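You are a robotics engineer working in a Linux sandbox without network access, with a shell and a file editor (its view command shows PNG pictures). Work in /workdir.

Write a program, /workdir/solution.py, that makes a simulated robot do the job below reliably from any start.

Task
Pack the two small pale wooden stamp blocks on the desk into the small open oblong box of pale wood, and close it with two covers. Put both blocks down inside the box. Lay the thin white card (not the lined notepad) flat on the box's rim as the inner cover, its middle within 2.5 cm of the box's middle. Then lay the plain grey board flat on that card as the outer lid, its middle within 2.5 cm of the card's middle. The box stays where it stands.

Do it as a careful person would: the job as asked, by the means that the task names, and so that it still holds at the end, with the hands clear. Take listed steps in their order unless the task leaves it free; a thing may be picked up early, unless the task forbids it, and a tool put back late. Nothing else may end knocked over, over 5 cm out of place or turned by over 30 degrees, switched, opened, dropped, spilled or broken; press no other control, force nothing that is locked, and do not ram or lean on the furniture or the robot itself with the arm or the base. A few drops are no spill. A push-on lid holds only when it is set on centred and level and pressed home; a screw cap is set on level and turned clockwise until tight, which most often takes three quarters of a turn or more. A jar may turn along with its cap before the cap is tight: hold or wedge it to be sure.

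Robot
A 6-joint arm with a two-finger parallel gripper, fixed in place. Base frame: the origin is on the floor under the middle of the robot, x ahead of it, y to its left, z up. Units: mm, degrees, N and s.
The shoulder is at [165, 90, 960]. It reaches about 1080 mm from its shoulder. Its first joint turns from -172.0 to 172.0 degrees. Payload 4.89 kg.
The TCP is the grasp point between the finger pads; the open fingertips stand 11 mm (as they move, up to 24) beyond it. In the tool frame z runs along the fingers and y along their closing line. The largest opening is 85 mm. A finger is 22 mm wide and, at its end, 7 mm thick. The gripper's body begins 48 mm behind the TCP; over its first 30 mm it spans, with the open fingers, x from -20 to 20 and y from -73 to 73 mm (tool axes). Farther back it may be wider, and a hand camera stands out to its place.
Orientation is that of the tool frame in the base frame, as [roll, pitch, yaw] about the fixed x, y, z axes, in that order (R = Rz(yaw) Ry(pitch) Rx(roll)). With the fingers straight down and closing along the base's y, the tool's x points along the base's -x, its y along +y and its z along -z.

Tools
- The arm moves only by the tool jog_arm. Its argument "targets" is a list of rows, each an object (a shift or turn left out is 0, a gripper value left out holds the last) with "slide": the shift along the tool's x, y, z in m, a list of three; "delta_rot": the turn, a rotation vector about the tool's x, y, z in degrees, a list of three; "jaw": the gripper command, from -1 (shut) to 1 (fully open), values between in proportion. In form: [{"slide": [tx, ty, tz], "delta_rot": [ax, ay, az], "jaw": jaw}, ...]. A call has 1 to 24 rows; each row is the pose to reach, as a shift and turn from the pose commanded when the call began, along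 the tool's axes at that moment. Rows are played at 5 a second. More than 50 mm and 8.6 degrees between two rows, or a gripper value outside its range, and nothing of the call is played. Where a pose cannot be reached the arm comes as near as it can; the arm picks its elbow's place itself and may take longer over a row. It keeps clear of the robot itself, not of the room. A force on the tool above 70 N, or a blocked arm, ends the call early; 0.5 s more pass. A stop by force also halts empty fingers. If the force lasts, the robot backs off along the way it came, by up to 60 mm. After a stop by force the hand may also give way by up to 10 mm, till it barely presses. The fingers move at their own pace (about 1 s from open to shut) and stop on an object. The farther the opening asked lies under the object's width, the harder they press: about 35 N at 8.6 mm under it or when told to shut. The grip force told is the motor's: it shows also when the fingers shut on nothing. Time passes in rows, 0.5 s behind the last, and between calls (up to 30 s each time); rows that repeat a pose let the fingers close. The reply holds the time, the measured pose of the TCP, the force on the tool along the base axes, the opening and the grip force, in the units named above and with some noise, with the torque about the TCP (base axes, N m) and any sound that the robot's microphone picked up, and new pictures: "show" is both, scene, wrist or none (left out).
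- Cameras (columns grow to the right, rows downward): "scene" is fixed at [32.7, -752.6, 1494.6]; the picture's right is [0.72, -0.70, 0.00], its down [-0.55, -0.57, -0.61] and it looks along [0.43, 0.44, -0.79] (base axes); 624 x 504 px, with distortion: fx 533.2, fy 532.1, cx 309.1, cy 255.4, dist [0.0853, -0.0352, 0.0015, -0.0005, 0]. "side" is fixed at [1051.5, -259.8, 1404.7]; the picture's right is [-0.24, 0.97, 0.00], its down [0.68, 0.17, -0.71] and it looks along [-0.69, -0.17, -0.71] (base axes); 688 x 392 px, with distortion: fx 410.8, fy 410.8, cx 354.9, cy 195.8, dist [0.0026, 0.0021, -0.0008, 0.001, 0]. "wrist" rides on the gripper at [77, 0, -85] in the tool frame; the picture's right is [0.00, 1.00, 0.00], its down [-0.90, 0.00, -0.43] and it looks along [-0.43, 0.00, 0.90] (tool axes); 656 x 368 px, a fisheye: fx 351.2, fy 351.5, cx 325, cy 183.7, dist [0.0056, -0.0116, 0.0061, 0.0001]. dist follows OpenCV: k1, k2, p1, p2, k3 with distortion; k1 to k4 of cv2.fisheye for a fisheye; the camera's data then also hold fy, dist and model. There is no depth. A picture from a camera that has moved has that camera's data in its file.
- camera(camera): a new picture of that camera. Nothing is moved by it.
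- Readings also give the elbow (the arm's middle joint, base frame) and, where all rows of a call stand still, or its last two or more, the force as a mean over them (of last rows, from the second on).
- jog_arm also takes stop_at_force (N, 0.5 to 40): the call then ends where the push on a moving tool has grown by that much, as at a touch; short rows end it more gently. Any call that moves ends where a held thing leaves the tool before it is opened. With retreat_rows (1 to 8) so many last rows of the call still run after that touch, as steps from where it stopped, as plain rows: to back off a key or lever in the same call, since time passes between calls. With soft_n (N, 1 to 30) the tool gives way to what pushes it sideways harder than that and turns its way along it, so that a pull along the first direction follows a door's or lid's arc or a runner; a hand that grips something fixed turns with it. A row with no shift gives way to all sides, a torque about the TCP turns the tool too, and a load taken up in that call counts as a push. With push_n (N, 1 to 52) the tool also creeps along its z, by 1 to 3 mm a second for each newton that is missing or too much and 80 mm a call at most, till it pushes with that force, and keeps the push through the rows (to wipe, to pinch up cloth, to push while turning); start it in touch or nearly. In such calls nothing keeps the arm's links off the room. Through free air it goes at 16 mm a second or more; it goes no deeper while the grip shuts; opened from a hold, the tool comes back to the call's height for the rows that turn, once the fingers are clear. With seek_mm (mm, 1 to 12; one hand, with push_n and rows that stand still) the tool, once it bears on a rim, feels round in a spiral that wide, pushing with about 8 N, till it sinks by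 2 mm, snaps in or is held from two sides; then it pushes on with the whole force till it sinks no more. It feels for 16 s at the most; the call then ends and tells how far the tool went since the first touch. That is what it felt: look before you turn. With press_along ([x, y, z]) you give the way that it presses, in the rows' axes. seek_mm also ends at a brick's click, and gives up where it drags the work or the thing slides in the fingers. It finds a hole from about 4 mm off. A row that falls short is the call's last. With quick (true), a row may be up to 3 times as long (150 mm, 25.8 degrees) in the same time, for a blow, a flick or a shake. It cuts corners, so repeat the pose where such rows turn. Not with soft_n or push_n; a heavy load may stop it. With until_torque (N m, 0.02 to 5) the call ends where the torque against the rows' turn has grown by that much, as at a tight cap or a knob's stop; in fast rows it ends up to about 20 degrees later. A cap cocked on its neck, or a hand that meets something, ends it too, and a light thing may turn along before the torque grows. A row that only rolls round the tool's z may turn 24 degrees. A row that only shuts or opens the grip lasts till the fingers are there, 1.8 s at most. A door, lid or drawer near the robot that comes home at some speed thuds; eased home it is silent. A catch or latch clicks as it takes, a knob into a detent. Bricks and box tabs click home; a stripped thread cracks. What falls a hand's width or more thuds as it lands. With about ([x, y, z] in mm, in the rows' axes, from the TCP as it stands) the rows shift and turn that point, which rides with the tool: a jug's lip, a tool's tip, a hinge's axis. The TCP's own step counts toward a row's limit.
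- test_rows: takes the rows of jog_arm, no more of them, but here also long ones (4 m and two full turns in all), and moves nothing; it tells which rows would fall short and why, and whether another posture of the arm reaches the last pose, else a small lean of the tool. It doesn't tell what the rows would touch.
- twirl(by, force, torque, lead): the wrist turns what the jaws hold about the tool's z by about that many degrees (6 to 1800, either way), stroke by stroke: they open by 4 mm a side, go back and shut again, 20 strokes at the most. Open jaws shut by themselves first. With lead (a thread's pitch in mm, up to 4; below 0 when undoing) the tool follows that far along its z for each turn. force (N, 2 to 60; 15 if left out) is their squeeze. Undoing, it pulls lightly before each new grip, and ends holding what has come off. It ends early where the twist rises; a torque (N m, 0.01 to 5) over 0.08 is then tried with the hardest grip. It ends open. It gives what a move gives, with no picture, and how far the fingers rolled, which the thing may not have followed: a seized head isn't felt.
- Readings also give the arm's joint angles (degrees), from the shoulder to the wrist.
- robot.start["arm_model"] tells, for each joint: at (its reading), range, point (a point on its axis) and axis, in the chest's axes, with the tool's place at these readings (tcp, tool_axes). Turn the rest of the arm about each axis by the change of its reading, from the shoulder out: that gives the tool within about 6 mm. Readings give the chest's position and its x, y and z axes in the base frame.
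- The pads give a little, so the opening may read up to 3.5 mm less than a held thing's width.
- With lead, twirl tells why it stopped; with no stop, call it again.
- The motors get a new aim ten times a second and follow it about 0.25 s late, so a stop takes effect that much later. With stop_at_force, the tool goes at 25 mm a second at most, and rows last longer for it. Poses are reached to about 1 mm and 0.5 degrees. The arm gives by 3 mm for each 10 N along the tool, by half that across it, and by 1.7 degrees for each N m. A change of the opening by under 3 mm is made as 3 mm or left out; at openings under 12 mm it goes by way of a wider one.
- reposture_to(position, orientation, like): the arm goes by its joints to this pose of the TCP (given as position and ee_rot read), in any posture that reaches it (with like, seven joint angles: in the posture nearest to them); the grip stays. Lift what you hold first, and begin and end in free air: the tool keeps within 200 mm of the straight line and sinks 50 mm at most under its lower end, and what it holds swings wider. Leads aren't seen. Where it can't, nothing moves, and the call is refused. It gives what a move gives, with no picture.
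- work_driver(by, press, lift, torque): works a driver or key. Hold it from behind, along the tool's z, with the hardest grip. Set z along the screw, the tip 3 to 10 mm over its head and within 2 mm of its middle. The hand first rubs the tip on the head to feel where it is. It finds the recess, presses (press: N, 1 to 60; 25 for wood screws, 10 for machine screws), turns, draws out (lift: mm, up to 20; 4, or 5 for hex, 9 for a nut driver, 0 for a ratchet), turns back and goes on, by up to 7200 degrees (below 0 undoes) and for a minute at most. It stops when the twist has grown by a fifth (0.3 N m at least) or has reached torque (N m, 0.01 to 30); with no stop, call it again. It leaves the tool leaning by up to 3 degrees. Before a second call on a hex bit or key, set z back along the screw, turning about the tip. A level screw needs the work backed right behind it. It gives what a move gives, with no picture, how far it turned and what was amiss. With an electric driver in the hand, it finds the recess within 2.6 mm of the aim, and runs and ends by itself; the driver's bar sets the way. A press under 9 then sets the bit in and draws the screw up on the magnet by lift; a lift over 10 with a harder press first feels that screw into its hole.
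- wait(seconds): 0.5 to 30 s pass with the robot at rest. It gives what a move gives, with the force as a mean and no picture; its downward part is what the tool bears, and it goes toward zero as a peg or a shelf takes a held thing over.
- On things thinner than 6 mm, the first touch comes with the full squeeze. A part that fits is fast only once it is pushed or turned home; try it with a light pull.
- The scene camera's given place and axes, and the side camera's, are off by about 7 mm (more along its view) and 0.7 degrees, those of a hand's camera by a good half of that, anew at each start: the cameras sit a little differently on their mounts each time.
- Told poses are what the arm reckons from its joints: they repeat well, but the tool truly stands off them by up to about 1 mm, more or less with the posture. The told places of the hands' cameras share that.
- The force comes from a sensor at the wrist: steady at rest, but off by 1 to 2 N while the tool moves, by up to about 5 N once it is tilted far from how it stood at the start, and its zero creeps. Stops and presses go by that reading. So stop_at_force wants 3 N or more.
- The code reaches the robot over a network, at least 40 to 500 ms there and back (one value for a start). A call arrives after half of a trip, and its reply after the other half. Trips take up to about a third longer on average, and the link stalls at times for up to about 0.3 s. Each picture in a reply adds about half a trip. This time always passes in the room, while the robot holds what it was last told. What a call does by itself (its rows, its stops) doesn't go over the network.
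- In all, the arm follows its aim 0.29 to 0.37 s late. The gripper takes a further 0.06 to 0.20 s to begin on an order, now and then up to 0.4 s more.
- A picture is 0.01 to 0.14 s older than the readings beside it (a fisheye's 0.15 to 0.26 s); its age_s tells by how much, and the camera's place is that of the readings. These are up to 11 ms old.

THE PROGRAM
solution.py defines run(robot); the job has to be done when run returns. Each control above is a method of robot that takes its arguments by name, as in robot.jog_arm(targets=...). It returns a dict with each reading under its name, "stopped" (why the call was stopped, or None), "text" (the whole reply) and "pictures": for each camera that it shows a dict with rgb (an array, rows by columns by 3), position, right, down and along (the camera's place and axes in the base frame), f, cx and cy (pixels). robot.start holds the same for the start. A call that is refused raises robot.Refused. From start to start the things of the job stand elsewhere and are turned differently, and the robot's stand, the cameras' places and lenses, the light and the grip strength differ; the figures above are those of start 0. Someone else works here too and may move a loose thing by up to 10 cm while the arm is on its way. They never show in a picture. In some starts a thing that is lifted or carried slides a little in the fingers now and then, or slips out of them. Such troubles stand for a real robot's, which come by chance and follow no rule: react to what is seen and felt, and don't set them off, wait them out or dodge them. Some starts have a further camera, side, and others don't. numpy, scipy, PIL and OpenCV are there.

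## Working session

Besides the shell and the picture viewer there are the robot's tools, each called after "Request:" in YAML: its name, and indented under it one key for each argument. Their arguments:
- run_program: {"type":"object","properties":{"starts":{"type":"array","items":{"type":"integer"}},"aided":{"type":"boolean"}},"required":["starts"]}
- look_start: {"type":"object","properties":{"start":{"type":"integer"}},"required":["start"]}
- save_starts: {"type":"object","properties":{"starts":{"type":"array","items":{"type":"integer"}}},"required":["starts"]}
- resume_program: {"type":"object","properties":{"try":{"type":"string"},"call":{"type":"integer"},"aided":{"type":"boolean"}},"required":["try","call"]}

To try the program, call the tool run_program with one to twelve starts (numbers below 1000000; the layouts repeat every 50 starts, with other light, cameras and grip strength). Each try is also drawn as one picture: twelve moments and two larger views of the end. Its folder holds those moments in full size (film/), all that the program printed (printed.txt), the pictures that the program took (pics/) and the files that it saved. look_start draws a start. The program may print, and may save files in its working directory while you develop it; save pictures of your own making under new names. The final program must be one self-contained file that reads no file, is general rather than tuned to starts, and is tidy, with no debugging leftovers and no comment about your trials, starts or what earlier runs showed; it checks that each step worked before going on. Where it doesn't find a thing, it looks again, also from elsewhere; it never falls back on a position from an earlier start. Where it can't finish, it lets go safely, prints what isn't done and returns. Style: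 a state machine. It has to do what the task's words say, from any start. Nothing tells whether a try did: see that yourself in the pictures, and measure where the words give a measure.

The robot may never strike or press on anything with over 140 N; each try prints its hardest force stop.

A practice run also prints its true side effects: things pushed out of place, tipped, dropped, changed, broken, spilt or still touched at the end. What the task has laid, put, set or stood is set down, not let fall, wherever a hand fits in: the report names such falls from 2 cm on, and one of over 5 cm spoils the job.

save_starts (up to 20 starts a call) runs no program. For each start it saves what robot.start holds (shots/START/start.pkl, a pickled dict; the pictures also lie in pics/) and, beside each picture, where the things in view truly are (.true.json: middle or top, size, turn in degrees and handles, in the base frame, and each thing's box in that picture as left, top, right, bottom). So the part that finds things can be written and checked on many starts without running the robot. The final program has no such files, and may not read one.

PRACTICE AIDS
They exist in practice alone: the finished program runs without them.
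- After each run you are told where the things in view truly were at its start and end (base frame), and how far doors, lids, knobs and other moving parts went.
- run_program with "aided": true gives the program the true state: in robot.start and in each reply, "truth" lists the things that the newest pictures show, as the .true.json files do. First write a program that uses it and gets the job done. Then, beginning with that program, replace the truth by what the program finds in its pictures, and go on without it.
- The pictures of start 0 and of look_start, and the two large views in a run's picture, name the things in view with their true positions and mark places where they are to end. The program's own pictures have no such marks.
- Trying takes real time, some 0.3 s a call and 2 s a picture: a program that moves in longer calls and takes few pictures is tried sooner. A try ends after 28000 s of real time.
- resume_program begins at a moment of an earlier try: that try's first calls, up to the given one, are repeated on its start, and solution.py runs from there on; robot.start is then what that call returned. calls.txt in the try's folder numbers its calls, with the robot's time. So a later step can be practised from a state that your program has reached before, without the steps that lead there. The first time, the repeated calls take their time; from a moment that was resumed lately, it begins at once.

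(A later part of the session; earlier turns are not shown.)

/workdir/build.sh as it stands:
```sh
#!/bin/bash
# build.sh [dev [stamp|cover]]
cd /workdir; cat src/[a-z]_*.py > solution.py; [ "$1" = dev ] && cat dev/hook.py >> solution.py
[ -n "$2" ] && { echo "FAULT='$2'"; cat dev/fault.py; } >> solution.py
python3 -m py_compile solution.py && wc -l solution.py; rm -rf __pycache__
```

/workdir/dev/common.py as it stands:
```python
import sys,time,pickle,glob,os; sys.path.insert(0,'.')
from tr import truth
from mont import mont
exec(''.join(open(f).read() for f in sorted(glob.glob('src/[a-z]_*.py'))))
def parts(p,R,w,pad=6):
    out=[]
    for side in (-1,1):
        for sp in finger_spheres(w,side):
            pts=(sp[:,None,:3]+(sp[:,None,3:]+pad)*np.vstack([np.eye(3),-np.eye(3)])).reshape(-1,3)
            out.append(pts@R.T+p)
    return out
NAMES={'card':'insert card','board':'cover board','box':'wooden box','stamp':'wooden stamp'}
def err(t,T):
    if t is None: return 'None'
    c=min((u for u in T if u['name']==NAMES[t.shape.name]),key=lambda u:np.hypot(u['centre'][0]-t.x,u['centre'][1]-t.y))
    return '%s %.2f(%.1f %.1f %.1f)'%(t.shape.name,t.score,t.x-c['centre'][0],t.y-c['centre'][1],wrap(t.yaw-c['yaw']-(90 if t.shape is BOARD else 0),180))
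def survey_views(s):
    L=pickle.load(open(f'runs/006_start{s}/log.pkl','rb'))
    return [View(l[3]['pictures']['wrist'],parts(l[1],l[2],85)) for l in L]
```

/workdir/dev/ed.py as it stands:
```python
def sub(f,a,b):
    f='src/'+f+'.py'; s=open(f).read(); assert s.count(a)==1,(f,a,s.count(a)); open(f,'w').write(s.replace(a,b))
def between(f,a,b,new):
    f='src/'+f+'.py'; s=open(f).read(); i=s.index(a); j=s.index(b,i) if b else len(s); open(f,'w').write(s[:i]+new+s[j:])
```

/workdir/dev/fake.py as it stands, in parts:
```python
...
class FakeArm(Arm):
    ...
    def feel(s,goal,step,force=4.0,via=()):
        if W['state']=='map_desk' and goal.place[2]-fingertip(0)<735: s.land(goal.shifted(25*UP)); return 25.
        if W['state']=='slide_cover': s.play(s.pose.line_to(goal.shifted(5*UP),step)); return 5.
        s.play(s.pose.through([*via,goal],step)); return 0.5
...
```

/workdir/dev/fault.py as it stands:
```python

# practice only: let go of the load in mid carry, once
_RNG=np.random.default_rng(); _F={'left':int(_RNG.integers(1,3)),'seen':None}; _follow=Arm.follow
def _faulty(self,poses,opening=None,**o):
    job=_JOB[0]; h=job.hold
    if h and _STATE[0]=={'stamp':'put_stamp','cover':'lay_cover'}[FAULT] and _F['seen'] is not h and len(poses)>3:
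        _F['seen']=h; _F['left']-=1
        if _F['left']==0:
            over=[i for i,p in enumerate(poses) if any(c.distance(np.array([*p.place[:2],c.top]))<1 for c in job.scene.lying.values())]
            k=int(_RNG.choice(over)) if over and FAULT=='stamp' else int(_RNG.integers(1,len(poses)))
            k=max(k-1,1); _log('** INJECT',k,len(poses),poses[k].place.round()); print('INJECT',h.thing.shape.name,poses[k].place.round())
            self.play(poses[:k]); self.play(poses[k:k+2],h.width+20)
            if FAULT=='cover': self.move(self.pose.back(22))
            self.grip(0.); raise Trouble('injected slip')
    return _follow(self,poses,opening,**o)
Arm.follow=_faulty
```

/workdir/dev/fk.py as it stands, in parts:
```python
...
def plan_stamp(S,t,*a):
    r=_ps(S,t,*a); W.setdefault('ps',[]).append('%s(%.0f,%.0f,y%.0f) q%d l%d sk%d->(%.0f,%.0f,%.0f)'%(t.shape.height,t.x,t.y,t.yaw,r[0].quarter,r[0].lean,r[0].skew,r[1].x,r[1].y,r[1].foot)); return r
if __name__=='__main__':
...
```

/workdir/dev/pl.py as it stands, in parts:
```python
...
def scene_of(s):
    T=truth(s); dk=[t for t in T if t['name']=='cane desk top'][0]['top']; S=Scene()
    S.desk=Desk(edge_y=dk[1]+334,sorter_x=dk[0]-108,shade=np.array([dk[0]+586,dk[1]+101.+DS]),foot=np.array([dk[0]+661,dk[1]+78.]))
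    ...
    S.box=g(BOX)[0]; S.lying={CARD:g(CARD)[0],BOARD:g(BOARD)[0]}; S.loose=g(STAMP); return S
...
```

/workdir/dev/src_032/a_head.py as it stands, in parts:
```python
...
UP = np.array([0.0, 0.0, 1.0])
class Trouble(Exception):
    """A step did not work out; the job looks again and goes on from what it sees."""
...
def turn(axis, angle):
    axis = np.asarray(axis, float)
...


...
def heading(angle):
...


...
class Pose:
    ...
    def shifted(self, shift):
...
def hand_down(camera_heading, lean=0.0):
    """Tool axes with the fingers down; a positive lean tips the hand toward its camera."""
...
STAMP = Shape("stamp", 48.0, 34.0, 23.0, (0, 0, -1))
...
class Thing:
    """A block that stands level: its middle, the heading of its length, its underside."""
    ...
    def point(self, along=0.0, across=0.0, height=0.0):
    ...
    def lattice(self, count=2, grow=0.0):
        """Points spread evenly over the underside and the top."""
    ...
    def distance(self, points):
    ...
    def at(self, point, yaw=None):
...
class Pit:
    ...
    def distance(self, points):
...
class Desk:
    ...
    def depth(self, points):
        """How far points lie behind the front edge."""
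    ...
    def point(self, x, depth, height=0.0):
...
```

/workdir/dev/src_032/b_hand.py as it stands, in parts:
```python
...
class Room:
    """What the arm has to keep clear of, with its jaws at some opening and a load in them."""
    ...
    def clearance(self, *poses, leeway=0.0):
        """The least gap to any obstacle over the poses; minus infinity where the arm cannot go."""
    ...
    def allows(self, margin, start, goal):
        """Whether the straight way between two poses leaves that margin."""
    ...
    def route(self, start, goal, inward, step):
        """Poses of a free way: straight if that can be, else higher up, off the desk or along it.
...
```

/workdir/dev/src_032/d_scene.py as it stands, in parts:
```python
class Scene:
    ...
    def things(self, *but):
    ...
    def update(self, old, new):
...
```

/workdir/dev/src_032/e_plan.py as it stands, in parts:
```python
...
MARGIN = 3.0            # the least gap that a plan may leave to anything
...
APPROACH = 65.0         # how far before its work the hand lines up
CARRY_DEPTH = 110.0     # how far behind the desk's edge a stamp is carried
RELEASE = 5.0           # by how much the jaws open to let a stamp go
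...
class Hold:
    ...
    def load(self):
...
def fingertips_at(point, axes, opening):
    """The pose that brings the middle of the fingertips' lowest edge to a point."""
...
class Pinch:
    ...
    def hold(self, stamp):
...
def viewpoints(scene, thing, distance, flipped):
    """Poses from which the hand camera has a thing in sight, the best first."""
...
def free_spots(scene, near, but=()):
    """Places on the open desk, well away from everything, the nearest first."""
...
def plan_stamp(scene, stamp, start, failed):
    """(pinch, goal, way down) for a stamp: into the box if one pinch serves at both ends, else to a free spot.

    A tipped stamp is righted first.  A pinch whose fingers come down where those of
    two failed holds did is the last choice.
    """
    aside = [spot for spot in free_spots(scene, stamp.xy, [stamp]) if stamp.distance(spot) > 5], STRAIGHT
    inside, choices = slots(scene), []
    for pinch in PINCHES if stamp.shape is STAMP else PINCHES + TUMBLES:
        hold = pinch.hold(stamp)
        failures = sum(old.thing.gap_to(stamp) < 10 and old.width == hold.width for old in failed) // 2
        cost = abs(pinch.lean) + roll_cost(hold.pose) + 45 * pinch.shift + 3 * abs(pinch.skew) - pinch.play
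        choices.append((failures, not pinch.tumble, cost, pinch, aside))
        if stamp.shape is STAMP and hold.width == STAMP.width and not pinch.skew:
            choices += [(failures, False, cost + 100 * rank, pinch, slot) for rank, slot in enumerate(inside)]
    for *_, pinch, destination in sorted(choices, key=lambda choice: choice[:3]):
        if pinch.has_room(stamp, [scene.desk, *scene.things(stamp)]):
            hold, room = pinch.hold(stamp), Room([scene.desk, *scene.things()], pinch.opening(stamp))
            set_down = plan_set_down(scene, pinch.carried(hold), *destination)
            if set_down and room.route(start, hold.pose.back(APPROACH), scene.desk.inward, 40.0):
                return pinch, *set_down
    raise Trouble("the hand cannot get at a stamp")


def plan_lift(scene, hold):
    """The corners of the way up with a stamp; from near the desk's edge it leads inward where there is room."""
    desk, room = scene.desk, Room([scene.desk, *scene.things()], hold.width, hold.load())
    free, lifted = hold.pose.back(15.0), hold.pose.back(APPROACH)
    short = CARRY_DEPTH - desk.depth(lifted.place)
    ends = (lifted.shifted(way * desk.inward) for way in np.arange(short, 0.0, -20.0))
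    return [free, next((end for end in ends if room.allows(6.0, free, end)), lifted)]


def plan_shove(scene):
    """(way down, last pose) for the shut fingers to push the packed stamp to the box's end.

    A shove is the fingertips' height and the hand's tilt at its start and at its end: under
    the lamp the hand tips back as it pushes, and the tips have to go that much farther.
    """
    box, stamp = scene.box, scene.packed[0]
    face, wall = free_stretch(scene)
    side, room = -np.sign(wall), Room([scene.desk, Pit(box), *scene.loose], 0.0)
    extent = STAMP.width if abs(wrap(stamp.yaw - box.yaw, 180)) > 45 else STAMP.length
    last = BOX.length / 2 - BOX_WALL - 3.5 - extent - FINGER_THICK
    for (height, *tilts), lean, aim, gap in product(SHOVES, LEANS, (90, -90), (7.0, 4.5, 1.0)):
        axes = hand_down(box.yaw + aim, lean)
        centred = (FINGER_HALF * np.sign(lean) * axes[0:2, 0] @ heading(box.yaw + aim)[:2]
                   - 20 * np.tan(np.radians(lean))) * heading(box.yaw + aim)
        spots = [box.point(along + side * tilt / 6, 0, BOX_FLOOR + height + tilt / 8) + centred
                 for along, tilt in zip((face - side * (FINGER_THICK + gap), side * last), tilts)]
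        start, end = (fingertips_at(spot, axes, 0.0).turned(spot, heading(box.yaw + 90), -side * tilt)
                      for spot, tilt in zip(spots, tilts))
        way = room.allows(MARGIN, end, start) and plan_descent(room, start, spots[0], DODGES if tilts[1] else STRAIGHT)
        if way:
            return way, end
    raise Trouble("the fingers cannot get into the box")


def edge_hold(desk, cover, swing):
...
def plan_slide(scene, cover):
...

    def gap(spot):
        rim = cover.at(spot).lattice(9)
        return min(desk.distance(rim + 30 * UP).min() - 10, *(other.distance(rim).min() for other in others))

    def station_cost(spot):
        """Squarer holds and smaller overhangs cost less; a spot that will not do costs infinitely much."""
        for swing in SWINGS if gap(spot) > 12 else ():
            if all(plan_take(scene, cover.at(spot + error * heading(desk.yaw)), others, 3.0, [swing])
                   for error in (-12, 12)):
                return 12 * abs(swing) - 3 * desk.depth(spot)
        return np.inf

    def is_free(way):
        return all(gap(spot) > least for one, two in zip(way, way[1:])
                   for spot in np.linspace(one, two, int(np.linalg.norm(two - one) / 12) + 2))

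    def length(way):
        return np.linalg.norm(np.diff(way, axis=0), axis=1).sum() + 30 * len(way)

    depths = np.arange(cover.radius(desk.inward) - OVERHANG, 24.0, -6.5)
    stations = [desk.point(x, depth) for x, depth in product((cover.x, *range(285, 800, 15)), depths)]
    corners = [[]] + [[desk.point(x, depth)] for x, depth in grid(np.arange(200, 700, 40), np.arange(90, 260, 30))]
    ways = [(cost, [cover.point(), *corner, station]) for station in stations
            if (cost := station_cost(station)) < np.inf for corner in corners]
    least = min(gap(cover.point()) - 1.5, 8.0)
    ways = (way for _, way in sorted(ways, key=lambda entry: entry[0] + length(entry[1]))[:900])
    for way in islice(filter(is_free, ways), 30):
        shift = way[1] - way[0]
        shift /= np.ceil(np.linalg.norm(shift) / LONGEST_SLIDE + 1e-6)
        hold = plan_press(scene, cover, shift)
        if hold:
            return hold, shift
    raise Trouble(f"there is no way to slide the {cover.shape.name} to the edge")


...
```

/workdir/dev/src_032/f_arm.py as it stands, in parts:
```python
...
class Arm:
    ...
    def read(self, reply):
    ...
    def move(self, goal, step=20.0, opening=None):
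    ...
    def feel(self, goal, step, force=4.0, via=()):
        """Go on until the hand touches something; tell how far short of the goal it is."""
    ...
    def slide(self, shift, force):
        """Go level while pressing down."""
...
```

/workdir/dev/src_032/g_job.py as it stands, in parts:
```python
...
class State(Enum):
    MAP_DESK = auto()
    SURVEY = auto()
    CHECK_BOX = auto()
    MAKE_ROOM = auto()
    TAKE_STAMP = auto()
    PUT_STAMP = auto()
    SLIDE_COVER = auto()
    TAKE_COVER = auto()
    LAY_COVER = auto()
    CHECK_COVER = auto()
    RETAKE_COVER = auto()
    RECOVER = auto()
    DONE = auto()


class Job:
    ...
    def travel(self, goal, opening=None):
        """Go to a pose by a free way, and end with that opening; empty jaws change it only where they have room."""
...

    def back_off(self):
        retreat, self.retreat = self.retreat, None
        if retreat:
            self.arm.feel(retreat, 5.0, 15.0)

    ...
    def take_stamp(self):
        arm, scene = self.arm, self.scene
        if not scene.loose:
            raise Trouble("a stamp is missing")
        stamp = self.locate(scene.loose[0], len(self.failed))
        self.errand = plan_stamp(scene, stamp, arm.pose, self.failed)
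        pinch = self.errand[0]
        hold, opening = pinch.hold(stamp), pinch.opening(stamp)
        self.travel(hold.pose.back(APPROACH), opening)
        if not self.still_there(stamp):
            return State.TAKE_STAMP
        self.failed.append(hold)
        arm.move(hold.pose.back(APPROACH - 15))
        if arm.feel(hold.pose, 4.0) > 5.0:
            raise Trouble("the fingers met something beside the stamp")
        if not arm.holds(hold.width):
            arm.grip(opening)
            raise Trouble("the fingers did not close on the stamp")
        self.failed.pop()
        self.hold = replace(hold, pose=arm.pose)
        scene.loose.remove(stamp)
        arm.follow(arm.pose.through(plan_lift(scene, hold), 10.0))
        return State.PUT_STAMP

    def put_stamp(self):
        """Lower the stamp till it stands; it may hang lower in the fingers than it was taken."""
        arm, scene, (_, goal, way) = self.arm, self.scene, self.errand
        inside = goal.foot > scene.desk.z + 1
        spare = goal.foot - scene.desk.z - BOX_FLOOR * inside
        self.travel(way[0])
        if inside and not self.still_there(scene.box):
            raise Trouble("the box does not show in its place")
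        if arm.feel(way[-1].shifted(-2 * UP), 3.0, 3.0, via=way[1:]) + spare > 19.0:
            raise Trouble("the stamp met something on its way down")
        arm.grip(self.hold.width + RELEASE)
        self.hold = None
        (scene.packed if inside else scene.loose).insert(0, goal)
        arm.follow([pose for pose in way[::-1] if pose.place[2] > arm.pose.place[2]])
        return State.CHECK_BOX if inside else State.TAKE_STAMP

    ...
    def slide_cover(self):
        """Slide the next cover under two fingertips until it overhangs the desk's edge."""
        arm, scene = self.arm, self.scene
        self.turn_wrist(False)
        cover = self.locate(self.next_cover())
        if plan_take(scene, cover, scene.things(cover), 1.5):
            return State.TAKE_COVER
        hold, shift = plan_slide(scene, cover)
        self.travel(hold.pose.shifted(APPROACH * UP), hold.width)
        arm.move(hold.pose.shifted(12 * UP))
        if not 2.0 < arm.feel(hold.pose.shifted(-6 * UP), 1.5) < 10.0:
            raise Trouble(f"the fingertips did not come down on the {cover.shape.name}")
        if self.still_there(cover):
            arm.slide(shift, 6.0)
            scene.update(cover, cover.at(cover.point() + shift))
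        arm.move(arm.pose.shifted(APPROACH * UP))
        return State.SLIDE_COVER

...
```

```bash
cd /workdir && export OMP_NUM_THREADS=1 && python3 - <<'E'
exec(open('dev/ed.py').read())
f='e_plan'
sub(f,'''                return pinch, *set_down
    raise Trouble("the hand cannot get at a stamp")
''','''                return pinch, *set_down
    return None


def sliding_gap(scene, thing, spot):
    """How much room a thing has on the desk once it is slid to a spot."""
    rim = thing.at(spot).lattice(9)
    gaps = [other.distance(rim).min() for other in scene.things(thing)]
    return min(scene.desk.distance(rim + 30 * UP).min() - 10, *gaps)


def slides_freely(scene, thing, way):
    """Whether a way over the desk keeps a thing off all others, or no nearer to them than it is."""
    least = min(sliding_gap(scene, thing, thing.point()) - 1.5, 8.0)
    return all(sliding_gap(scene, thing, spot) > least for one, two in zip(way, way[1:])
               for spot in np.linspace(one, two, int(np.linalg.norm(two - one) / 12) + 2))


def plan_drag(scene, stamp, start):
    """(pose, shift) for the shut fingertips to draw a stamp toward the open desk.

    Rolled about its fingers, the hand lies low enough to reach under the lamp's shade.
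    """
    desk, place, room = scene.desk, stamp.point(), Room([scene.desk, *scene.things(stamp)], 0.0)
    poses = [fingertips_at(stamp.point(height=stamp.shape.height), hand_down(aim, lean) @ turn(UP, roll), 0.0)
             for roll, lean, aim in product((0, 30, -30, 60, -60), (0, 25, 40, 52, 58, 64, -65), range(0, 360, 15))]
    poses = [pose for pose in poses if room.clearance(pose, pose.shifted(HOVER * UP)) > 2 * MARGIN]
    open_desk = free_spots(scene, stamp.xy, [stamp])[0]
    shifts = [length * heading(aim) for length, aim in product((90, 60, 35), range(0, 360, 15))]
    for shift in sorted(shifts, key=lambda way: np.linalg.norm(place + way - open_desk)):
        if desk.depth(place + shift) > STAMP.length and slides_freely(scene, stamp, [place, place + shift]):
            for pose in poses:
                over, entry = pose.shifted(HOVER * UP), pose.shifted(HOVER * UP + shift)
                if (room.allows(MARGIN, pose, pose.shifted(shift)) and room.allows(MARGIN, over, entry)
                        and Room([desk, *scene.things()], 0.0).route(start, entry, desk.inward, 40.0)):
                    return pose, shift
    raise Trouble("the hand cannot get at a stamp")
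''')
sub(f,'''    """(pinch, goal, way down) for a stamp: into the box if one pinch serves at both ends, else to a free spot.

    A tipped stamp is righted first.  A pinch whose fingers come down where those of
    two failed holds did is the last choice.
''','''    """(pinch, goal, way down) for a stamp, or None where no pinch gets at it.

    It goes into the box if one pinch serves at both ends, else to a free spot; a tipped stamp is
    righted first.  A pinch whose fingers come down where those of two failed holds did is the last choice.
''')
sub(f,'CARRY_DEPTH = ','HOVER = 12.0            # how high over a thing the fingertips wait before they press on it\nCARRY_DEPTH = ')
between(f,'    def gap(spot):','    def station_cost','')
between(f,'    def is_free(way):','    def length(way)','')
sub(f,'if gap(spot) > 12 else','if sliding_gap(scene, cover, spot) > 12 else')
sub(f,'''    least = min(gap(cover.point()) - 1.5, 8.0)
''','')
sub(f,'islice(filter(is_free, ways), 30)','islice((way for way in ways if slides_freely(scene, cover, way)), 30)')
f='g_job'
sub(f,'''    PUT_STAMP = auto()
''','''    DRAG_STAMP = auto()
    PUT_STAMP = auto()
''')
sub(f,'''        pinch = self.errand[0]
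''','''        if not self.errand:
            return State.DRAG_STAMP
        pinch = self.errand[0]
''')
sub(f,'''    def put_stamp(self):
''','''    def drag_stamp(self):
        """Draw a stamp that cannot be pinched where it lies into the open."""
        arm, scene, stamp = self.arm, self.scene, self.scene.loose[0]
        pose, shift = plan_drag(scene, stamp, arm.pose)
        self.travel(pose.shifted(HOVER * UP + shift), 0.0)
        if arm.feel(pose.shifted(HOVER * UP), 4.0) > 3.0:
            raise Trouble("the fingers met something on their way to the stamp")
        self.touch_down(pose, stamp)
        arm.slide(shift, 5.0)
        scene.update(stamp, stamp.at(stamp.point() + shift))
        arm.move(self.retreat)
        return State.TAKE_STAMP

    def put_stamp(self):
''')
sub(f,'''        arm.move(hold.pose.shifted(12 * UP))
        if not 2.0 < arm.feel(hold.pose.shifted(-6 * UP), 1.5) < 10.0:
            raise Trouble(f"the fingertips did not come down on the {cover.shape.name}")
''','''        arm.move(hold.pose.shifted(HOVER * UP))
        self.touch_down(hold.pose, cover)
''')
sub(f,'''    def back_off(self):
''','''    def touch_down(self, pose, thing):
        if not 2.0 < self.arm.feel(pose.shifted(-6 * UP), 1.5) < 10.0:
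            raise Trouble(f"the fingertips did not come down on the {thing.shape.name}")

    def back_off(self):
''')
E
cat > /tmp/u16.py <<'E'
exec(open('/workdir/dev/pl.py').read().split('if __na'+'me__')[0])
from multiprocessing import Pool
def job(b):
    S=scene_of(b[0]); st=Thing(STAMP,*b[2:],735.); S.loose[b[1]]=st; out=[]; t0=time.time()
    for k in range(4):
        V=viewpoints(S,st,200,False)
        if not V: out.append('NOVIEW'); break
        if plan_stamp(S,st,V[0],[]): out.append('OK'); break
        try: p,sh=plan_drag(S,st,V[0])
        except Trouble: out.append('FAIL'); break
        out.append('drag%s z%s y%.2f'%(sh[:2].round().astype(int).tolist(),p.axes[:,2].round(1).tolist(),p.axes[2,1])); n=st.at(st.point()+sh); S.update(st,n); st=n
    return b[0],*out,'%.0fs'%(time.time()-t0)
if __name__=='__main__':
    B=[(25,0,614.,-609.,72.)]+pickle.load(open('dev/wedged.pkl','rb'))
    with Pool(2) as P:
        for r in P.map(job,B): print(*r)
E
time python3 /tmp/u16.py
```

```text
25 FAIL 2s
3 FAIL 2s
8 FAIL 2s
15 drag[-45, 78] z[0.6, -0.6, -0.5] y-0.42 OK 2s
20 drag[-90, 0] z[0.7, -0.4, -0.6] y-0.00 OK 2s
20 drag[-90, 0] z[0.8, -0.0, -0.6] y0.00 OK 2s
37 drag[-64, 64] z[-0.0, -0.8, -0.6] y0.39 OK 3s
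38 drag[-78, -45] z[0.8, 0.2, -0.5] y-0.42 OK 2s
38 drag[-78, -45] z[0.7, -0.4, -0.6] y0.39 OK 3s
39 drag[-87, -23] z[0.6, -0.2, -0.8] y-0.00 OK 2s
44 FAIL 1s
44 FAIL 1s
44 FAIL 1s
44 FAIL 1s
44 FAIL 1s
44 FAIL 1s
44 FAIL 1s
44 FAIL 1s
47 FAIL 2s
real	0m15.165s
user	0m29.210s
sys	0m0.092s
```

```bash
cd /workdir && export OMP_NUM_THREADS=1 && cat > /tmp/u17.py <<'E'
exec(open('/workdir/dev/pl.py').read().split('if __na'+'me__')[0])
B=[(25,0,614.,-609.,72.)]+[b for b in pickle.load(open('dev/wedged.pkl','rb')) if b[0] in (3,8,47)]
for b in B:
    S=scene_of(b[0]); st=Thing(STAMP,*b[2:],735.); S.loose[b[1]]=st; room=Room([S.desk,*S.things(st)],0.); out=[]
    for rolls in ((0,30,-30,60,-60),(45,-45),(75,-75,90,-90)):
        G=sorted(((round(float(room.clearance(p,p.shifted(12*UP))),1),roll,lean,aim) for roll,lean,aim in product(rolls,(40,52,58,64,70,-65,-72),range(0,360,15)) for p in [fingertips_at(st.point(height=23),hand_down(aim,lean)@turn(UP,roll),0.)]),reverse=True)
        out.append((sum(g[0]>6 for g in G),G[0]))
    print(b[0],*out,'free',[a for a in range(0,360,15) if slides_freely(S,st,[st.point(),st.point()+60*heading(a)])])
E
python3 /tmp/u17.py
```

```text
25 (9, (8.2, -60, -72, 45)) (9, (15.1, -45, -72, 30)) (0, (5.8, 75, 70, 225)) free [165, 180, 195, 210, 225, 240, 255]
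3 (3, (8.2, -60, -72, 30)) (1, (12.0, -45, -72, 30)) (0, (5.8, 75, 70, 210)) free [195, 210, 225, 240]
8 (8, (8.2, -60, -72, 45)) (4, (15.1, -45, -72, 15)) (0, (5.8, 75, 70, 225)) free [165, 180, 195, 210, 225, 240]
47 (6, (8.2, 60, -72, 30)) (4, (10.0, -45, -72, 30)) (0, (5.8, 75, 70, 210)) free [90, 105, 120, 135, 150, 165, 180, 195, 210, 225, 240, 255, 270]
```

```bash
cd /workdir && export OMP_NUM_THREADS=1 && python3 - <<'E'
exec(open('dev/ed.py').read())
f='e_plan'
sub(f,'HOVER = 12.0            # how high over a thing the fingertips wait before they press on it','HOVER = 8.0             # how high over a stamp the fingertips reach in, to draw it out')
sub(f,'''    poses = [fingertips_at(stamp.point(height=stamp.shape.height), hand_down(aim, lean) @ turn(UP, roll), 0.0)
             for roll, lean, aim in product((0, 30, -30, 60, -60), (0, 25, 40, 52, 58, 64, -65), range(0, 360, 15))]
''','''    hands = product((0, 30, -30, 45, -45, 60, -60), (0, 25, 40, 52, 58, 64, 70, -65, -72), range(0, 360, 15))
    poses = [fingertips_at(stamp.point(height=stamp.shape.height), hand_down(aim, lean) @ turn(UP, roll), 0.0)
             for roll, lean, aim in hands]
''')
sub('g_job','arm.move(hold.pose.shifted(HOVER * UP))','arm.move(hold.pose.shifted(12 * UP))')
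E
python3 /tmp/u16.py | grep -v '^44 FAIL'; sed -i "s/r=_ps(S,t,\*a); W.setdefault/r=_ps(S,t,*a); r and W.setdefault/" dev/fk.py; sed -i "s/if W\['state'\]=='slide_cover': s.play/if W['state'] in('slide_cover','drag_stamp') and step==1.5: s.play/" dev/fake.py; python3 dev/fk.py 728,753 0.04 | cut -c1-200 | grep -v shade; echo "_spyfn('plan_drag',lambda r:(r[0].place.round(),r[0].axes[:,2].round(2),r[0].axes[:,1].round(2),r[1].round()))" >> dev/hook.py; ./build.sh dev
```

```text
25 drag[-87, 23] z[0.9, 0.2, -0.3] y0.48 OK 2s
3 drag[-87, -23] z[0.8, 0.5, -0.3] y0.67 OK 2s
8 drag[-87, 23] z[0.9, 0.0, -0.4] y0.64 OK 2s
15 drag[-45, 78] z[0.6, -0.6, -0.5] y-0.42 OK 2s
20 drag[-90, 0] z[0.7, -0.4, -0.6] y-0.00 OK 2s
20 drag[-90, 0] z[0.8, -0.0, -0.6] y0.00 OK 2s
37 drag[-64, 64] z[-0.0, -0.8, -0.6] y0.39 OK 3s
38 drag[-78, -45] z[0.8, 0.2, -0.5] y-0.42 OK 3s
38 drag[-78, -45] z[0.7, -0.4, -0.6] y0.39 OK 3s
39 drag[-87, -23] z[0.6, -0.2, -0.8] y-0.00 OK 2s
47 drag[-87, 23] z[0.9, 0.2, -0.4] y0.64 OK 3s
728 True stop@map_desk drop@put_stamp stop@drag_stamp DRAG_STAMP: injected
   MD R S CB TS PS R S CB TS PS CB MR CB TS DS R S CB TS DS TS PS TS PS CB
   23.0(257,-530,y-71) q2 l0 sk0->(735,-541,740) 23.0(345,-665,y65) q0 l0 sk0->(735,-541,740) 34.0(629,-680,y261) q3 l45 sk0->(439,-670,735) 23.0(439,-670,y95) q0 l0 sk0->(761,-539,740)

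753 True stop@check_box stop@slide_cover SLIDE_COVER: injected
   MD CB TS PS CB MR CB TS DS TS PS CB R S CB SC SC TC LC CC SC R S CC SC SC
   23.0(452,-611,y150) q0 l0 sk0->(727,-494,740) 23.0(611,-607,y147) q0 l14 sk0->(753,-493,740)

1961 solution.py
```

Request:
run_program:
  starts: [225]
  aided: true

```text
start 225: the program ran to its end; ended at 449 s after 167 calls; force stops 0; side effects: none; picture: runs/034_start225/film.png
truly, at the start (base frame, mm): wooden stamp middle [520.0, -574.0, 746.0], turned 67.0 degrees; wooden box middle [658.0, -521.0, 760.0], turned 5.0 degrees; wooden stamp middle [265.0, -462.0, 746.0], turned 117.0 degrees; insert card middle [418.0, -550.0, 735.0], turned 0.0 degrees; cane desk top top [50.0, -745.0, 735.0], turned 0.0 degrees; cover board middle [68.0, -523.0, 737.0], turned 0.0 degrees; file folder middle [-82.0, -594.0, 987.0], turned -3.0 degrees; file folder middle [-98.0, -599.0, 984.0], turned -3.0 degrees; spiral notebook middle [-114.0, -603.0, 977.0], turned -3.0 degrees; sketchbook middle [-130.0, -609.0, 962.0], turned -3.0 degrees; journal middle [-146.0, -609.0, 962.0], turned -3.0 degrees; desk lamp shade middle [636.0, -644.0, 923.0], turned to -0.0 degrees (shut 0.0, open 50.0); planner middle [-172.0, -607.0, 959.0], turned -3.0 degrees
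truly, at the end (base frame, mm): wooden stamp middle [676.0, -520.0, 751.0], turned 95.0 degrees; wooden box middle [658.0, -521.0, 760.0], turned 5.0 degrees; wooden stamp middle [617.0, -525.0, 751.0], turned 94.0 degrees; insert card middle [655.0, -519.0, 785.0], turned 5.0 degrees; cane desk top top [50.0, -745.0, 735.0], turned 0.0 degrees; cover board middle [652.0, -517.0, 788.0], turned 5.0 degrees; desk lamp shade middle [636.0, -644.0, 923.0], turned to -0.0 degrees (shut 0.0, open 50.0)
truly, parts that move: desk lamp shade turns from 0 (shut) to 50 (open) degrees: -0 at the start, -0 to -0 on the way, -0 at the end; desk lamp button slides from 0 (shut) to 2 (open) mm: -0 at the start, -0 to -0 on the way, -0 at the end; keyboard delete key slides from 0 (shut) to 2 (open) mm: -0 at the start, -0 to -0 on the way, -0 at the end; keyboard zero key slides from 0 (shut) to 2 (open) mm: -0 at the start, -0 to -0 on the way, -0 at the end; keyboard dash key slides from 0 (shut) to 2 (open) mm: -0 at the start, -0 to -0 on the way, -0 at the end; keyboard nine key slides from 0 (shut) to 2 (open) mm: -0 at the start, -0 to -0 on the way, -0 at the end; keyboard p key slides from 0 (shut) to 2 (open) mm: -0 at the start, -0 to -0 on the way, -0 at the end; keyboard eight key slides from 0 (shut) to 2 (open) mm: -0 at the start, -0 to -0 on the way, -0 at the end
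TAKE_STAMP: the arm was stopped: stopped in row 12: the held thing left the tool; the commanded pose is now the measured one
Done.
MD CB TS R S CB TS PS CB MR CB TS PS CB SC SC TC LC CC SC SC SC SC TC LC CC | t 449 calls 167 pics 39 real 594
```

```bash
cd /workdir && ls && cat build.sh && wc -l src/*.py solution.py && cat runs/033_start225/calls.txt | head -130
```

```text
build.sh
dev
mont.py
pics
runs
shots
solution.py
src
start0
tr.py
tr2.py
v
#!/bin/bash
# build.sh [dev [stamp|cover]]
cd /workdir; cat src/[a-z]_*.py > solution.py; [ "$1" = dev ] && cat dev/hook.py >> solution.py
[ -n "$2" ] && { echo "FAULT='$2'"; cat dev/fault.py; } >> solution.py
python3 -m py_compile solution.py && wc -l solution.py; rm -rf __pycache__
   263 src/a_head.py
   141 src/b_hand.py
   452 src/c_vision.py
   157 src/d_scene.py
   406 src/e_plan.py
    74 src/f_arm.py
   374 src/g_job.py
  1961 solution.py
  3828 total
1 1.8 s jog_arm
2 3.3 s jog_arm
3 6.8 s jog_arm
4 7.0 s camera
5 9.7 s jog_arm
6 9.9 s camera
7 12.6 s jog_arm
8 12.8 s camera
9 16.6 s jog_arm
10 16.9 s camera
11 37.9 s jog_arm
12 42.0 s jog_arm
13 45.3 s jog_arm
14 48.0 s jog_arm
15 49.9 s jog_arm
16 54.6 s jog_arm
17 55.0 s camera
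18 58.8 s jog_arm
19 59.0 s camera
20 62.2 s jog_arm
21 62.5 s camera
22 67.7 s jog_arm
23 68.1 s camera
24 72.4 s jog_arm
25 72.6 s camera
26 75.1 s jog_arm
27 77.6 s jog_arm
28 77.9 s camera
29 79.3 s jog_arm
30 83.1 s jog_arm
31 84.9 s jog_arm
32 88.2 s jog_arm
33 92.9 s jog_arm
34 93.1 s camera
35 99.0 s jog_arm
36 100.4 s jog_arm
37 102.1 s jog_arm
38 105.5 s jog_arm
39 108.3 s jog_arm
40 108.6 s camera
41 111.8 s jog_arm
42 113.8 s jog_arm
43 119.5 s jog_arm
44 121.2 s jog_arm
45 125.5 s jog_arm
46 130.0 s jog_arm
47 133.3 s jog_arm
48 133.6 s camera
49 137.2 s jog_arm
50 137.5 s camera
51 139.8 s jog_arm
52 143.3 s jog_arm
53 143.6 s camera
54 145.1 s jog_arm
55 148.8 s jog_arm
56 150.7 s jog_arm
57 153.0 s jog_arm
58 156.7 s jog_arm
59 161.0 s jog_arm
60 162.3 s jog_arm
61 162.6 s camera
62 165.2 s jog_arm
63 165.7 s camera
64 168.3 s jog_arm
65 168.6 s camera
66 172.4 s jog_arm
67 172.7 s camera
68 178.1 s jog_arm
69 178.4 s camera
70 194.9 s jog_arm
71 195.2 s camera
72 199.2 s jog_arm
73 199.6 s camera
74 201.8 s jog_arm
75 205.3 s jog_arm
76 206.6 s jog_arm
77 206.9 s camera
78 209.5 s jog_arm
79 209.8 s camera
80 212.5 s jog_arm
81 212.8 s camera
82 217.5 s jog_arm
83 217.7 s camera
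84 223.0 s jog_arm
85 223.3 s camera
86 239.4 s jog_arm
87 239.7 s camera
88 243.7 s jog_arm
89 244.0 s camera
90 246.2 s jog_arm
91 249.5 s jog_arm
92 250.8 s jog_arm
93 251.1 s camera
94 253.7 s jog_arm
95 254.0 s camera
96 256.6 s jog_arm
97 256.9 s camera
98 260.7 s jog_arm
99 261.0 s camera
100 267.2 s jog_arm
101 268.8 s jog_arm
102 269.1 s camera
103 287.1 s jog_arm
104 287.4 s camera
105 291.4 s jog_arm
106 291.7 s camera
107 293.9 s jog_arm
108 297.3 s jog_arm
109 298.6 s jog_arm
110 298.8 s camera
111 301.4 s jog_arm
112 301.7 s camera
113 304.3 s jog_arm
114 304.5 s camera
115 308.4 s jog_arm
116 308.6 s camera
117 314.3 s jog_arm
118 314.6 s camera
119 342.0 s jog_arm
120 342.2 s camera
121 346.3 s jog_arm
122 346.6 s camera
123 348.9 s jog_arm
124 352.5 s jog_arm
125 353.8 s jog_arm
126 354.1 s camera
127 356.7 s jog_arm
128 356.9 s camera
129 359.5 s jog_arm
130 359.8 s camera
```

```bash
cd /workdir && cat src/g_job.py
```

```text
# ---------------------------------------------------------------- the job

# High above everything on the desk: (x, y, z, heading of the camera, lean).
OVERVIEW = ((380, -550, 1130, 90, -8), (300, -400, 1165, 90, 0), (560, -440, 1110, 40, -10), (480, -630, 1120, 180, 0))
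LOOK_DISTANCE = {"stamp": 200.0, "box": 240.0, "card": 290.0, "board": 310.0}
STEPS = ("first stamp in the box", "second stamp in the box", "card on the box", "board on the card")
WELL_CENTRED = 17.0
MOST_SHOVES = 4
MOST_VISITS = 10    # to one state, unless the job gets on meanwhile


class State(Enum):
    MAP_DESK = auto()
    SURVEY = auto()
    CHECK_BOX = auto()
    MAKE_ROOM = auto()
    TAKE_STAMP = auto()
    DRAG_STAMP = auto()
    PUT_STAMP = auto()
    SLIDE_COVER = auto()
    TAKE_COVER = auto()
    LAY_COVER = auto()
    CHECK_COVER = auto()
    RETAKE_COVER = auto()
    RECOVER = auto()
    DONE = auto()


class Job:
    """The state machine: each state is the method of its name and returns the next state."""

    def __init__(self, robot):
        self.arm, self.scene = Arm(robot), Scene()
        self.visits = Counter()
        self.steps_done = self.most_done = 0
        self.mapped = False
        self.hold = None        # what the hand carries
        self.retreat = None     # the pose in free air from which the present piece of work began
        self.errand = None      # how the carried stamp was taken, and where it goes
        self.failed = []        # holds on stamps that came to nothing
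        self.doubted = []       # things that did not show from close by

    def run(self):
        state = State.MAP_DESK
        while state is not State.DONE and self.visits[state] < MOST_VISITS:
            self.visits[state] += 1
            try:
                state = getattr(self, state.name.lower())()
            except Exception as setback:    # a failed step, a refused call or a picture that makes no sense
                print(f"{state.name}: {setback}")
                state = State.RECOVER
        try:
            self.let_go()
            self.park()
        except Exception as setback:
            print(f"The hand could not be parked: {setback}")
        print("Done." if state is State.DONE else f"Not done: {', '.join(STEPS[self.steps_done:])}.")

    def note_progress(self, steps_done):
        self.steps_done = steps_done
        if steps_done > self.most_done:
            self.most_done = steps_done
            self.visits.clear()

    # -- getting about and looking

    def travel(self, goal, opening=None):
        """Go to a pose by a free way, and end with that opening; empty jaws change it only where they have room."""
        arm, scene, hold = self.arm, self.scene, self.hold
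        self.retreat = None
        for width in [arm.opening] if hold else [opening, min(opening, TAKE_OPENING), arm.opening]:
            room = Room([scene.desk, *scene.things()], width, hold and hold.load(), arm.flipped)
            has_room = width == arm.opening or room.clearance(arm.pose, leeway=MOST_LEEWAY) > MARGIN
            way = has_room and room.route(arm.pose, goal, scene.desk.inward, 25.0 if hold else 42.0)
            if way:
                break
        else:
            raise Trouble("there is no free way for the arm")
        if width < arm.opening - 5:
            arm.grip(width)
        arm.follow(way, None if hold else width)
        self.retreat = goal
        if not hold and width != opening:
            arm.grip(opening)

    def turn_wrist(self, flipped):
        """Change between the posture that points down and the one that holds things level."""
        if self.arm.flipped != flipped:
            hub = self.scene.desk.point(520, -130, 265)
            poses = {False: Pose(hub, hand_down(90)), True: Pose(hub, hand_level(-65))}
            self.travel(poses[not flipped], TAKE_OPENING)
            self.retreat = None
            self.arm.reposture(poses[flipped], flipped)

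    def park(self):
        if self.scene.desk.known:
            self.turn_wrist(False)
            self.travel(Pose(self.scene.desk.point(450, -100, 280), hand_down(90)), JAW_OPEN)

    def overview(self, attempt):
        """Pictures from high above; each further attempt takes them from other places."""
        arm, views, aside = self.arm, {}, 45.0 * min(attempt, 1) * heading(135 * attempt)
        poses = [Pose(aside + stop[:3], hand_down(*stop[3:])) for stop in OVERVIEW]
        if self.scene.desk.known:
            self.turn_wrist(False)
            self.travel(poses[1], JAW_OPEN)
        else:
            steeply_up = (poses[1].place - arm.pose.place) * [0.1, 0.1, 1.0]
            arm.move(arm.pose.shifted(steeply_up), 40.0, JAW_OPEN)
            arm.move(Pose(poses[1].place, arm.pose.axes), 42.0)
        self.retreat = None
        for index in (1, 2, 0, 3):
            arm.follow(Room([], JAW_OPEN).swing(arm.pose, poses[index], 42.0))
            views[index] = arm.view()
        return [views[index] for index in sorted(views)]

    def look_at(self, thing, attempt=0, distance=None):
        poses = viewpoints(self.scene, thing, distance or LOOK_DISTANCE[thing.shape.name], self.arm.flipped)
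        if not poses:
            raise Trouble(f"there is no place from which to see the {thing.shape.name}")
        self.travel(poses[3 * attempt % len(poses)], looking_opening(self.arm.flipped))
        return self.scene.prepare([self.arm.view()])

    def locate(self, thing, first_attempt=0):
        """Where a thing is now; if one look does not show it, others from elsewhere follow.

        A stamp that is tipped, or shows far from the picture's middle, takes a second view.
        """
        scene = self.scene
        for attempt in range(first_attempt, first_attempt + 3):
            views = self.look_at(thing, attempt)
            found = scene.recognise(views, thing)
            if found in scene.loose and (found.shape is not STAMP or found.gap_to(thing) > 25):
                thing, found = found, scene.recognise(views + self.look_at(found, attempt + 1), found)
            if found:
                return found
        if thing in scene.loose:
            scene.phantoms.append(thing)
        raise Trouble(f"the {thing.shape.name} is not where it was")

    def still_there(self, thing):
        """Whether a last look from close by has a thing in its place, or a full look has already settled that doubt."""
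        if all(old.gap_to(thing) >= 5 for old in self.doubted):
            self.doubted.append(thing)
            if not self.scene.confirm(self.arm.view(self.hold and self.hold.load()), thing):
                return False
            self.doubted.pop()
        return True

    def feel_height(self, spot):
        arm, touch = self.arm, fingertips_at(spot, hand_down(90), 0.0)
        self.travel(touch.shifted(APPROACH * UP), 0.0)
        if arm.feel(touch.shifted(10 * UP), 5.0) < 3.0 and arm.feel(touch.shifted(-25 * UP), 1.5) < 1.5:
            raise Trouble("the fingers found no desk")
        height = arm.pose.place[2] - fingertip(0.0)
        arm.move(self.retreat)
        return height

    def touch_down(self, pose, thing):
        if not 2.0 < self.arm.feel(pose.shifted(-6 * UP), 1.5) < 10.0:
            raise Trouble(f"the fingertips did not come down on the {thing.shape.name}")

    def back_off(self):
        retreat, self.retreat = self.retreat, None
        if retreat:
            self.arm.feel(retreat, 5.0, 15.0)

    def let_go(self):
        """Put back what the hand still holds, and get clear."""
        arm, hold = self.arm, self.hold
        if hold and arm.holds(hold.width):
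            self.back_off()
            self.travel(hold.pose.shifted(APPROACH * UP) if arm.flipped else hold.pose.back(APPROACH))
            arm.feel(hold.pose, 4.0)
            arm.grip(hold.width + 12.0)
            if arm.flipped:
                self.retreat = arm.pose.back(BITE + 20)
        self.hold = None
        self.back_off()

    # -- the states

    def map_desk(self):
        """Learn the desk, feel its height, and calibrate the camera from near by."""
        views = self.overview(self.visits[State.MAP_DESK] - 1)
        scene = self.scene = Scene()
        scene.read_desk(views)
        scene.read_things(views)
        heights = []
        for x in (450.0, 300.0, 600.0):
            heights.append(self.feel_height(free_spots(scene, np.array([x, scene.desk.edge_y]))[0]))
            if min(heights) < DESK_HEIGHT + 2.0:    # anything higher may be a thing that lies there now
                break
        scene.set_height(min(heights))
        self.mapped = True
        for thing in (scene.box, *scene.loose):
            views += self.look_at(thing)
        scene.recalibrate(views)
        return State.CHECK_BOX

    def survey(self):
        """Look over the whole desk again, and each time from one more new side."""
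        scene, visits = self.scene, self.visits[State.SURVEY]
        views = scene.prepare(self.overview(visits - 1)) + self.look_at(scene.box, visits, 330.0)
        scene.read_things(views)
        return State.CHECK_COVER if scene.laid else State.CHECK_BOX

    def check_box(self):
        scene = self.scene
        expected = len(scene.packed)
        for attempt in range(3):
            views = self.look_at(scene.box, attempt)
            if scene.recognise(views, scene.box) and len(scene.read_packed(views)) >= expected:
                break
        else:
            raise Trouble("the box does not hold what it should")
        self.note_progress(len(scene.packed))
        if len(scene.packed) == 2:
            return State.SLIDE_COVER
        crowded = scene.packed and abs(np.subtract(*free_stretch(scene))) < SLOT
        return State.MAKE_ROOM if crowded and self.visits[State.MAKE_ROOM] < MOST_SHOVES else State.TAKE_STAMP

    def make_room(self):
        arm = self.arm
        way, end = plan_shove(self.scene)
        self.travel(way[0], 0.0)
        if arm.feel(way[-1], 4.0, via=way[1:-1]) > 3.0:
            raise Trouble("the fingers met something on their way into the box")
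        arm.feel(end, 2.5)
        arm.follow(arm.pose.through(way[::-1], 10.0))
        return State.CHECK_BOX

    def take_stamp(self):
        arm, scene = self.arm, self.scene
        if not scene.loose:
            raise Trouble("a stamp is missing")
        stamp = self.locate(scene.loose[0], len(self.failed))
        self.errand = plan_stamp(scene, stamp, arm.pose, self.failed)
        if not self.errand:
            return State.DRAG_STAMP
        pinch = self.errand[0]
        hold, opening = pinch.hold(stamp), pinch.opening(stamp)
        self.travel(hold.pose.back(APPROACH), opening)
        if not self.still_there(stamp):
            return State.TAKE_STAMP
        self.failed.append(hold)
        arm.move(hold.pose.back(APPROACH - 15))
        if arm.feel(hold.pose, 4.0) > 5.0:
            raise Trouble("the fingers met something beside the stamp")
        if not arm.holds(hold.width):
            arm.grip(opening)
            raise Trouble("the fingers did not close on the stamp")
        self.failed.pop()
        self.hold = replace(hold, pose=arm.pose)
        scene.loose.remove(stamp)
        arm.follow(arm.pose.through(plan_lift(scene, hold), 10.0))
        return State.PUT_STAMP

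    def drag_stamp(self):
        """Draw a stamp that cannot be pinched where it lies into the open."""
        arm, scene, stamp = self.arm, self.scene, self.scene.loose[0]
        pose, shift = plan_drag(scene, stamp, arm.pose)
        self.travel(pose.shifted(HOVER * UP + shift), 0.0)
        if arm.feel(pose.shifted(HOVER * UP), 4.0) > 3.0:
            raise Trouble("the fingers met something on their way to the stamp")
        self.touch_down(pose, stamp)
        arm.slide(shift, 5.0)
        scene.update(stamp, stamp.at(stamp.point() + shift))
        arm.move(self.retreat)
        return State.TAKE_STAMP

    def put_stamp(self):
        """Lower the stamp till it stands; it may hang lower in the fingers than it was taken."""
        arm, scene, (_, goal, way) = self.arm, self.scene, self.errand
        inside = goal.foot > scene.desk.z + 1
        spare = goal.foot - scene.desk.z - BOX_FLOOR * inside
        self.travel(way[0])
        if inside and not self.still_there(scene.box):
            raise Trouble("the box does not show in its place")
        if arm.feel(way[-1].shifted(-2 * UP), 3.0, 3.0, via=way[1:]) + spare > 19.0:
            raise Trouble("the stamp met something on its way down")
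        arm.grip(self.hold.width + RELEASE)
        self.hold = None
        (scene.packed if inside else scene.loose).insert(0, goal)
        arm.follow([pose for pose in way[::-1] if pose.place[2] > arm.pose.place[2]])
        return State.CHECK_BOX if inside else State.TAKE_STAMP

    def next_cover(self):
        shape = BOARD if CARD in self.scene.laid else CARD
        if shape not in self.scene.lying:
            raise Trouble(f"the {shape.name} is missing")
        return self.scene.lying[shape]

    def slide_cover(self):
        """Slide the next cover under two fingertips until it overhangs the desk's edge."""
        arm, scene = self.arm, self.scene
        self.turn_wrist(False)
        cover = self.locate(self.next_cover())
        if plan_take(scene, cover, scene.things(cover), 1.5):
            return State.TAKE_COVER
        hold, shift = plan_slide(scene, cover)
        self.travel(hold.pose.shifted(APPROACH * UP), hold.width)
        arm.move(hold.pose.shifted(12 * UP))
        self.touch_down(hold.pose, cover)
        if self.still_there(cover):
            arm.slide(shift, 6.0)
            scene.update(cover, cover.at(cover.point() + shift))
        arm.move(arm.pose.shifted(APPROACH * UP))
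        return State.SLIDE_COVER

    def clasp(self, hold, pose, opening):
        """Slip the fingers round a cover's overhang and shut them."""
        arm, name = self.arm, hold.thing.shape.name
        self.travel(pose.shifted(-(BITE + 20) * hold.pose.axes[:, 2]), opening)
        if arm.feel(pose, 4.0, 5.0) > 3.0:
            raise Trouble(f"the fingers met something at the {name}")
        if not arm.holds(hold.width):
            arm.grip(opening)
            raise Trouble(f"the fingers did not close on the {name}")
        self.hold, self.retreat = hold, None

    def take_cover(self):
        scene = self.scene
        self.turn_wrist(True)
        cover = self.locate(self.next_cover())
        hold = plan_take(scene, cover, scene.things(cover))
        if not hold:
            return State.SLIDE_COVER
        self.clasp(hold, hold.pose.shifted(0.8 * UP), TAKE_OPENING)
        del scene.lying[cover.shape]
        self.arm.move(hold.pose.shifted(85 * UP), 10.0)
        return State.LAY_COVER

    def lay_cover(self):
        arm, scene = self.arm, self.scene
        pose, opening, goal = plan_lay(scene, self.hold)
        self.travel(pose.shifted(30 * UP))
        if arm.feel(pose, 2.5, 5.0) > 4.0:
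            raise Trouble(f"the {goal.shape.name} met something on its way down")
        arm.grip(opening)
        self.hold, scene.laid[goal.shape] = None, goal
        self.retreat = arm.pose.shifted(-40 * heading(bearing(pose.axes[:, 2])))
        arm.move(self.retreat, 5.0)
        return State.CHECK_COVER

    def top_cover(self):
        return self.scene.laid.get(BOARD) or self.scene.laid[CARD]

    def check_cover(self):
        self.turn_wrist(False)
        cover = self.locate(self.top_cover())
        if cover.gap_to(self.scene.support(cover.shape)) > WELL_CENTRED:
            return State.RETAKE_COVER
        self.note_progress(2 + len(self.scene.laid))
        return State.DONE if cover.shape is BOARD else State.SLIDE_COVER

    def retake_cover(self):
        cover = self.top_cover()
        hold, pose, opening = plan_retake(self.scene, cover)
        self.turn_wrist(True)
        self.clasp(hold, pose, opening)
        del self.scene.laid[cover.shape]
        self.arm.move(pose.shifted(30 * UP), 10.0)
        return State.LAY_COVER

    def recover(self):
        self.let_go()
        return State.SURVEY if self.mapped else State.MAP_DESK


def run(robot):
    Job(robot).run()
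```

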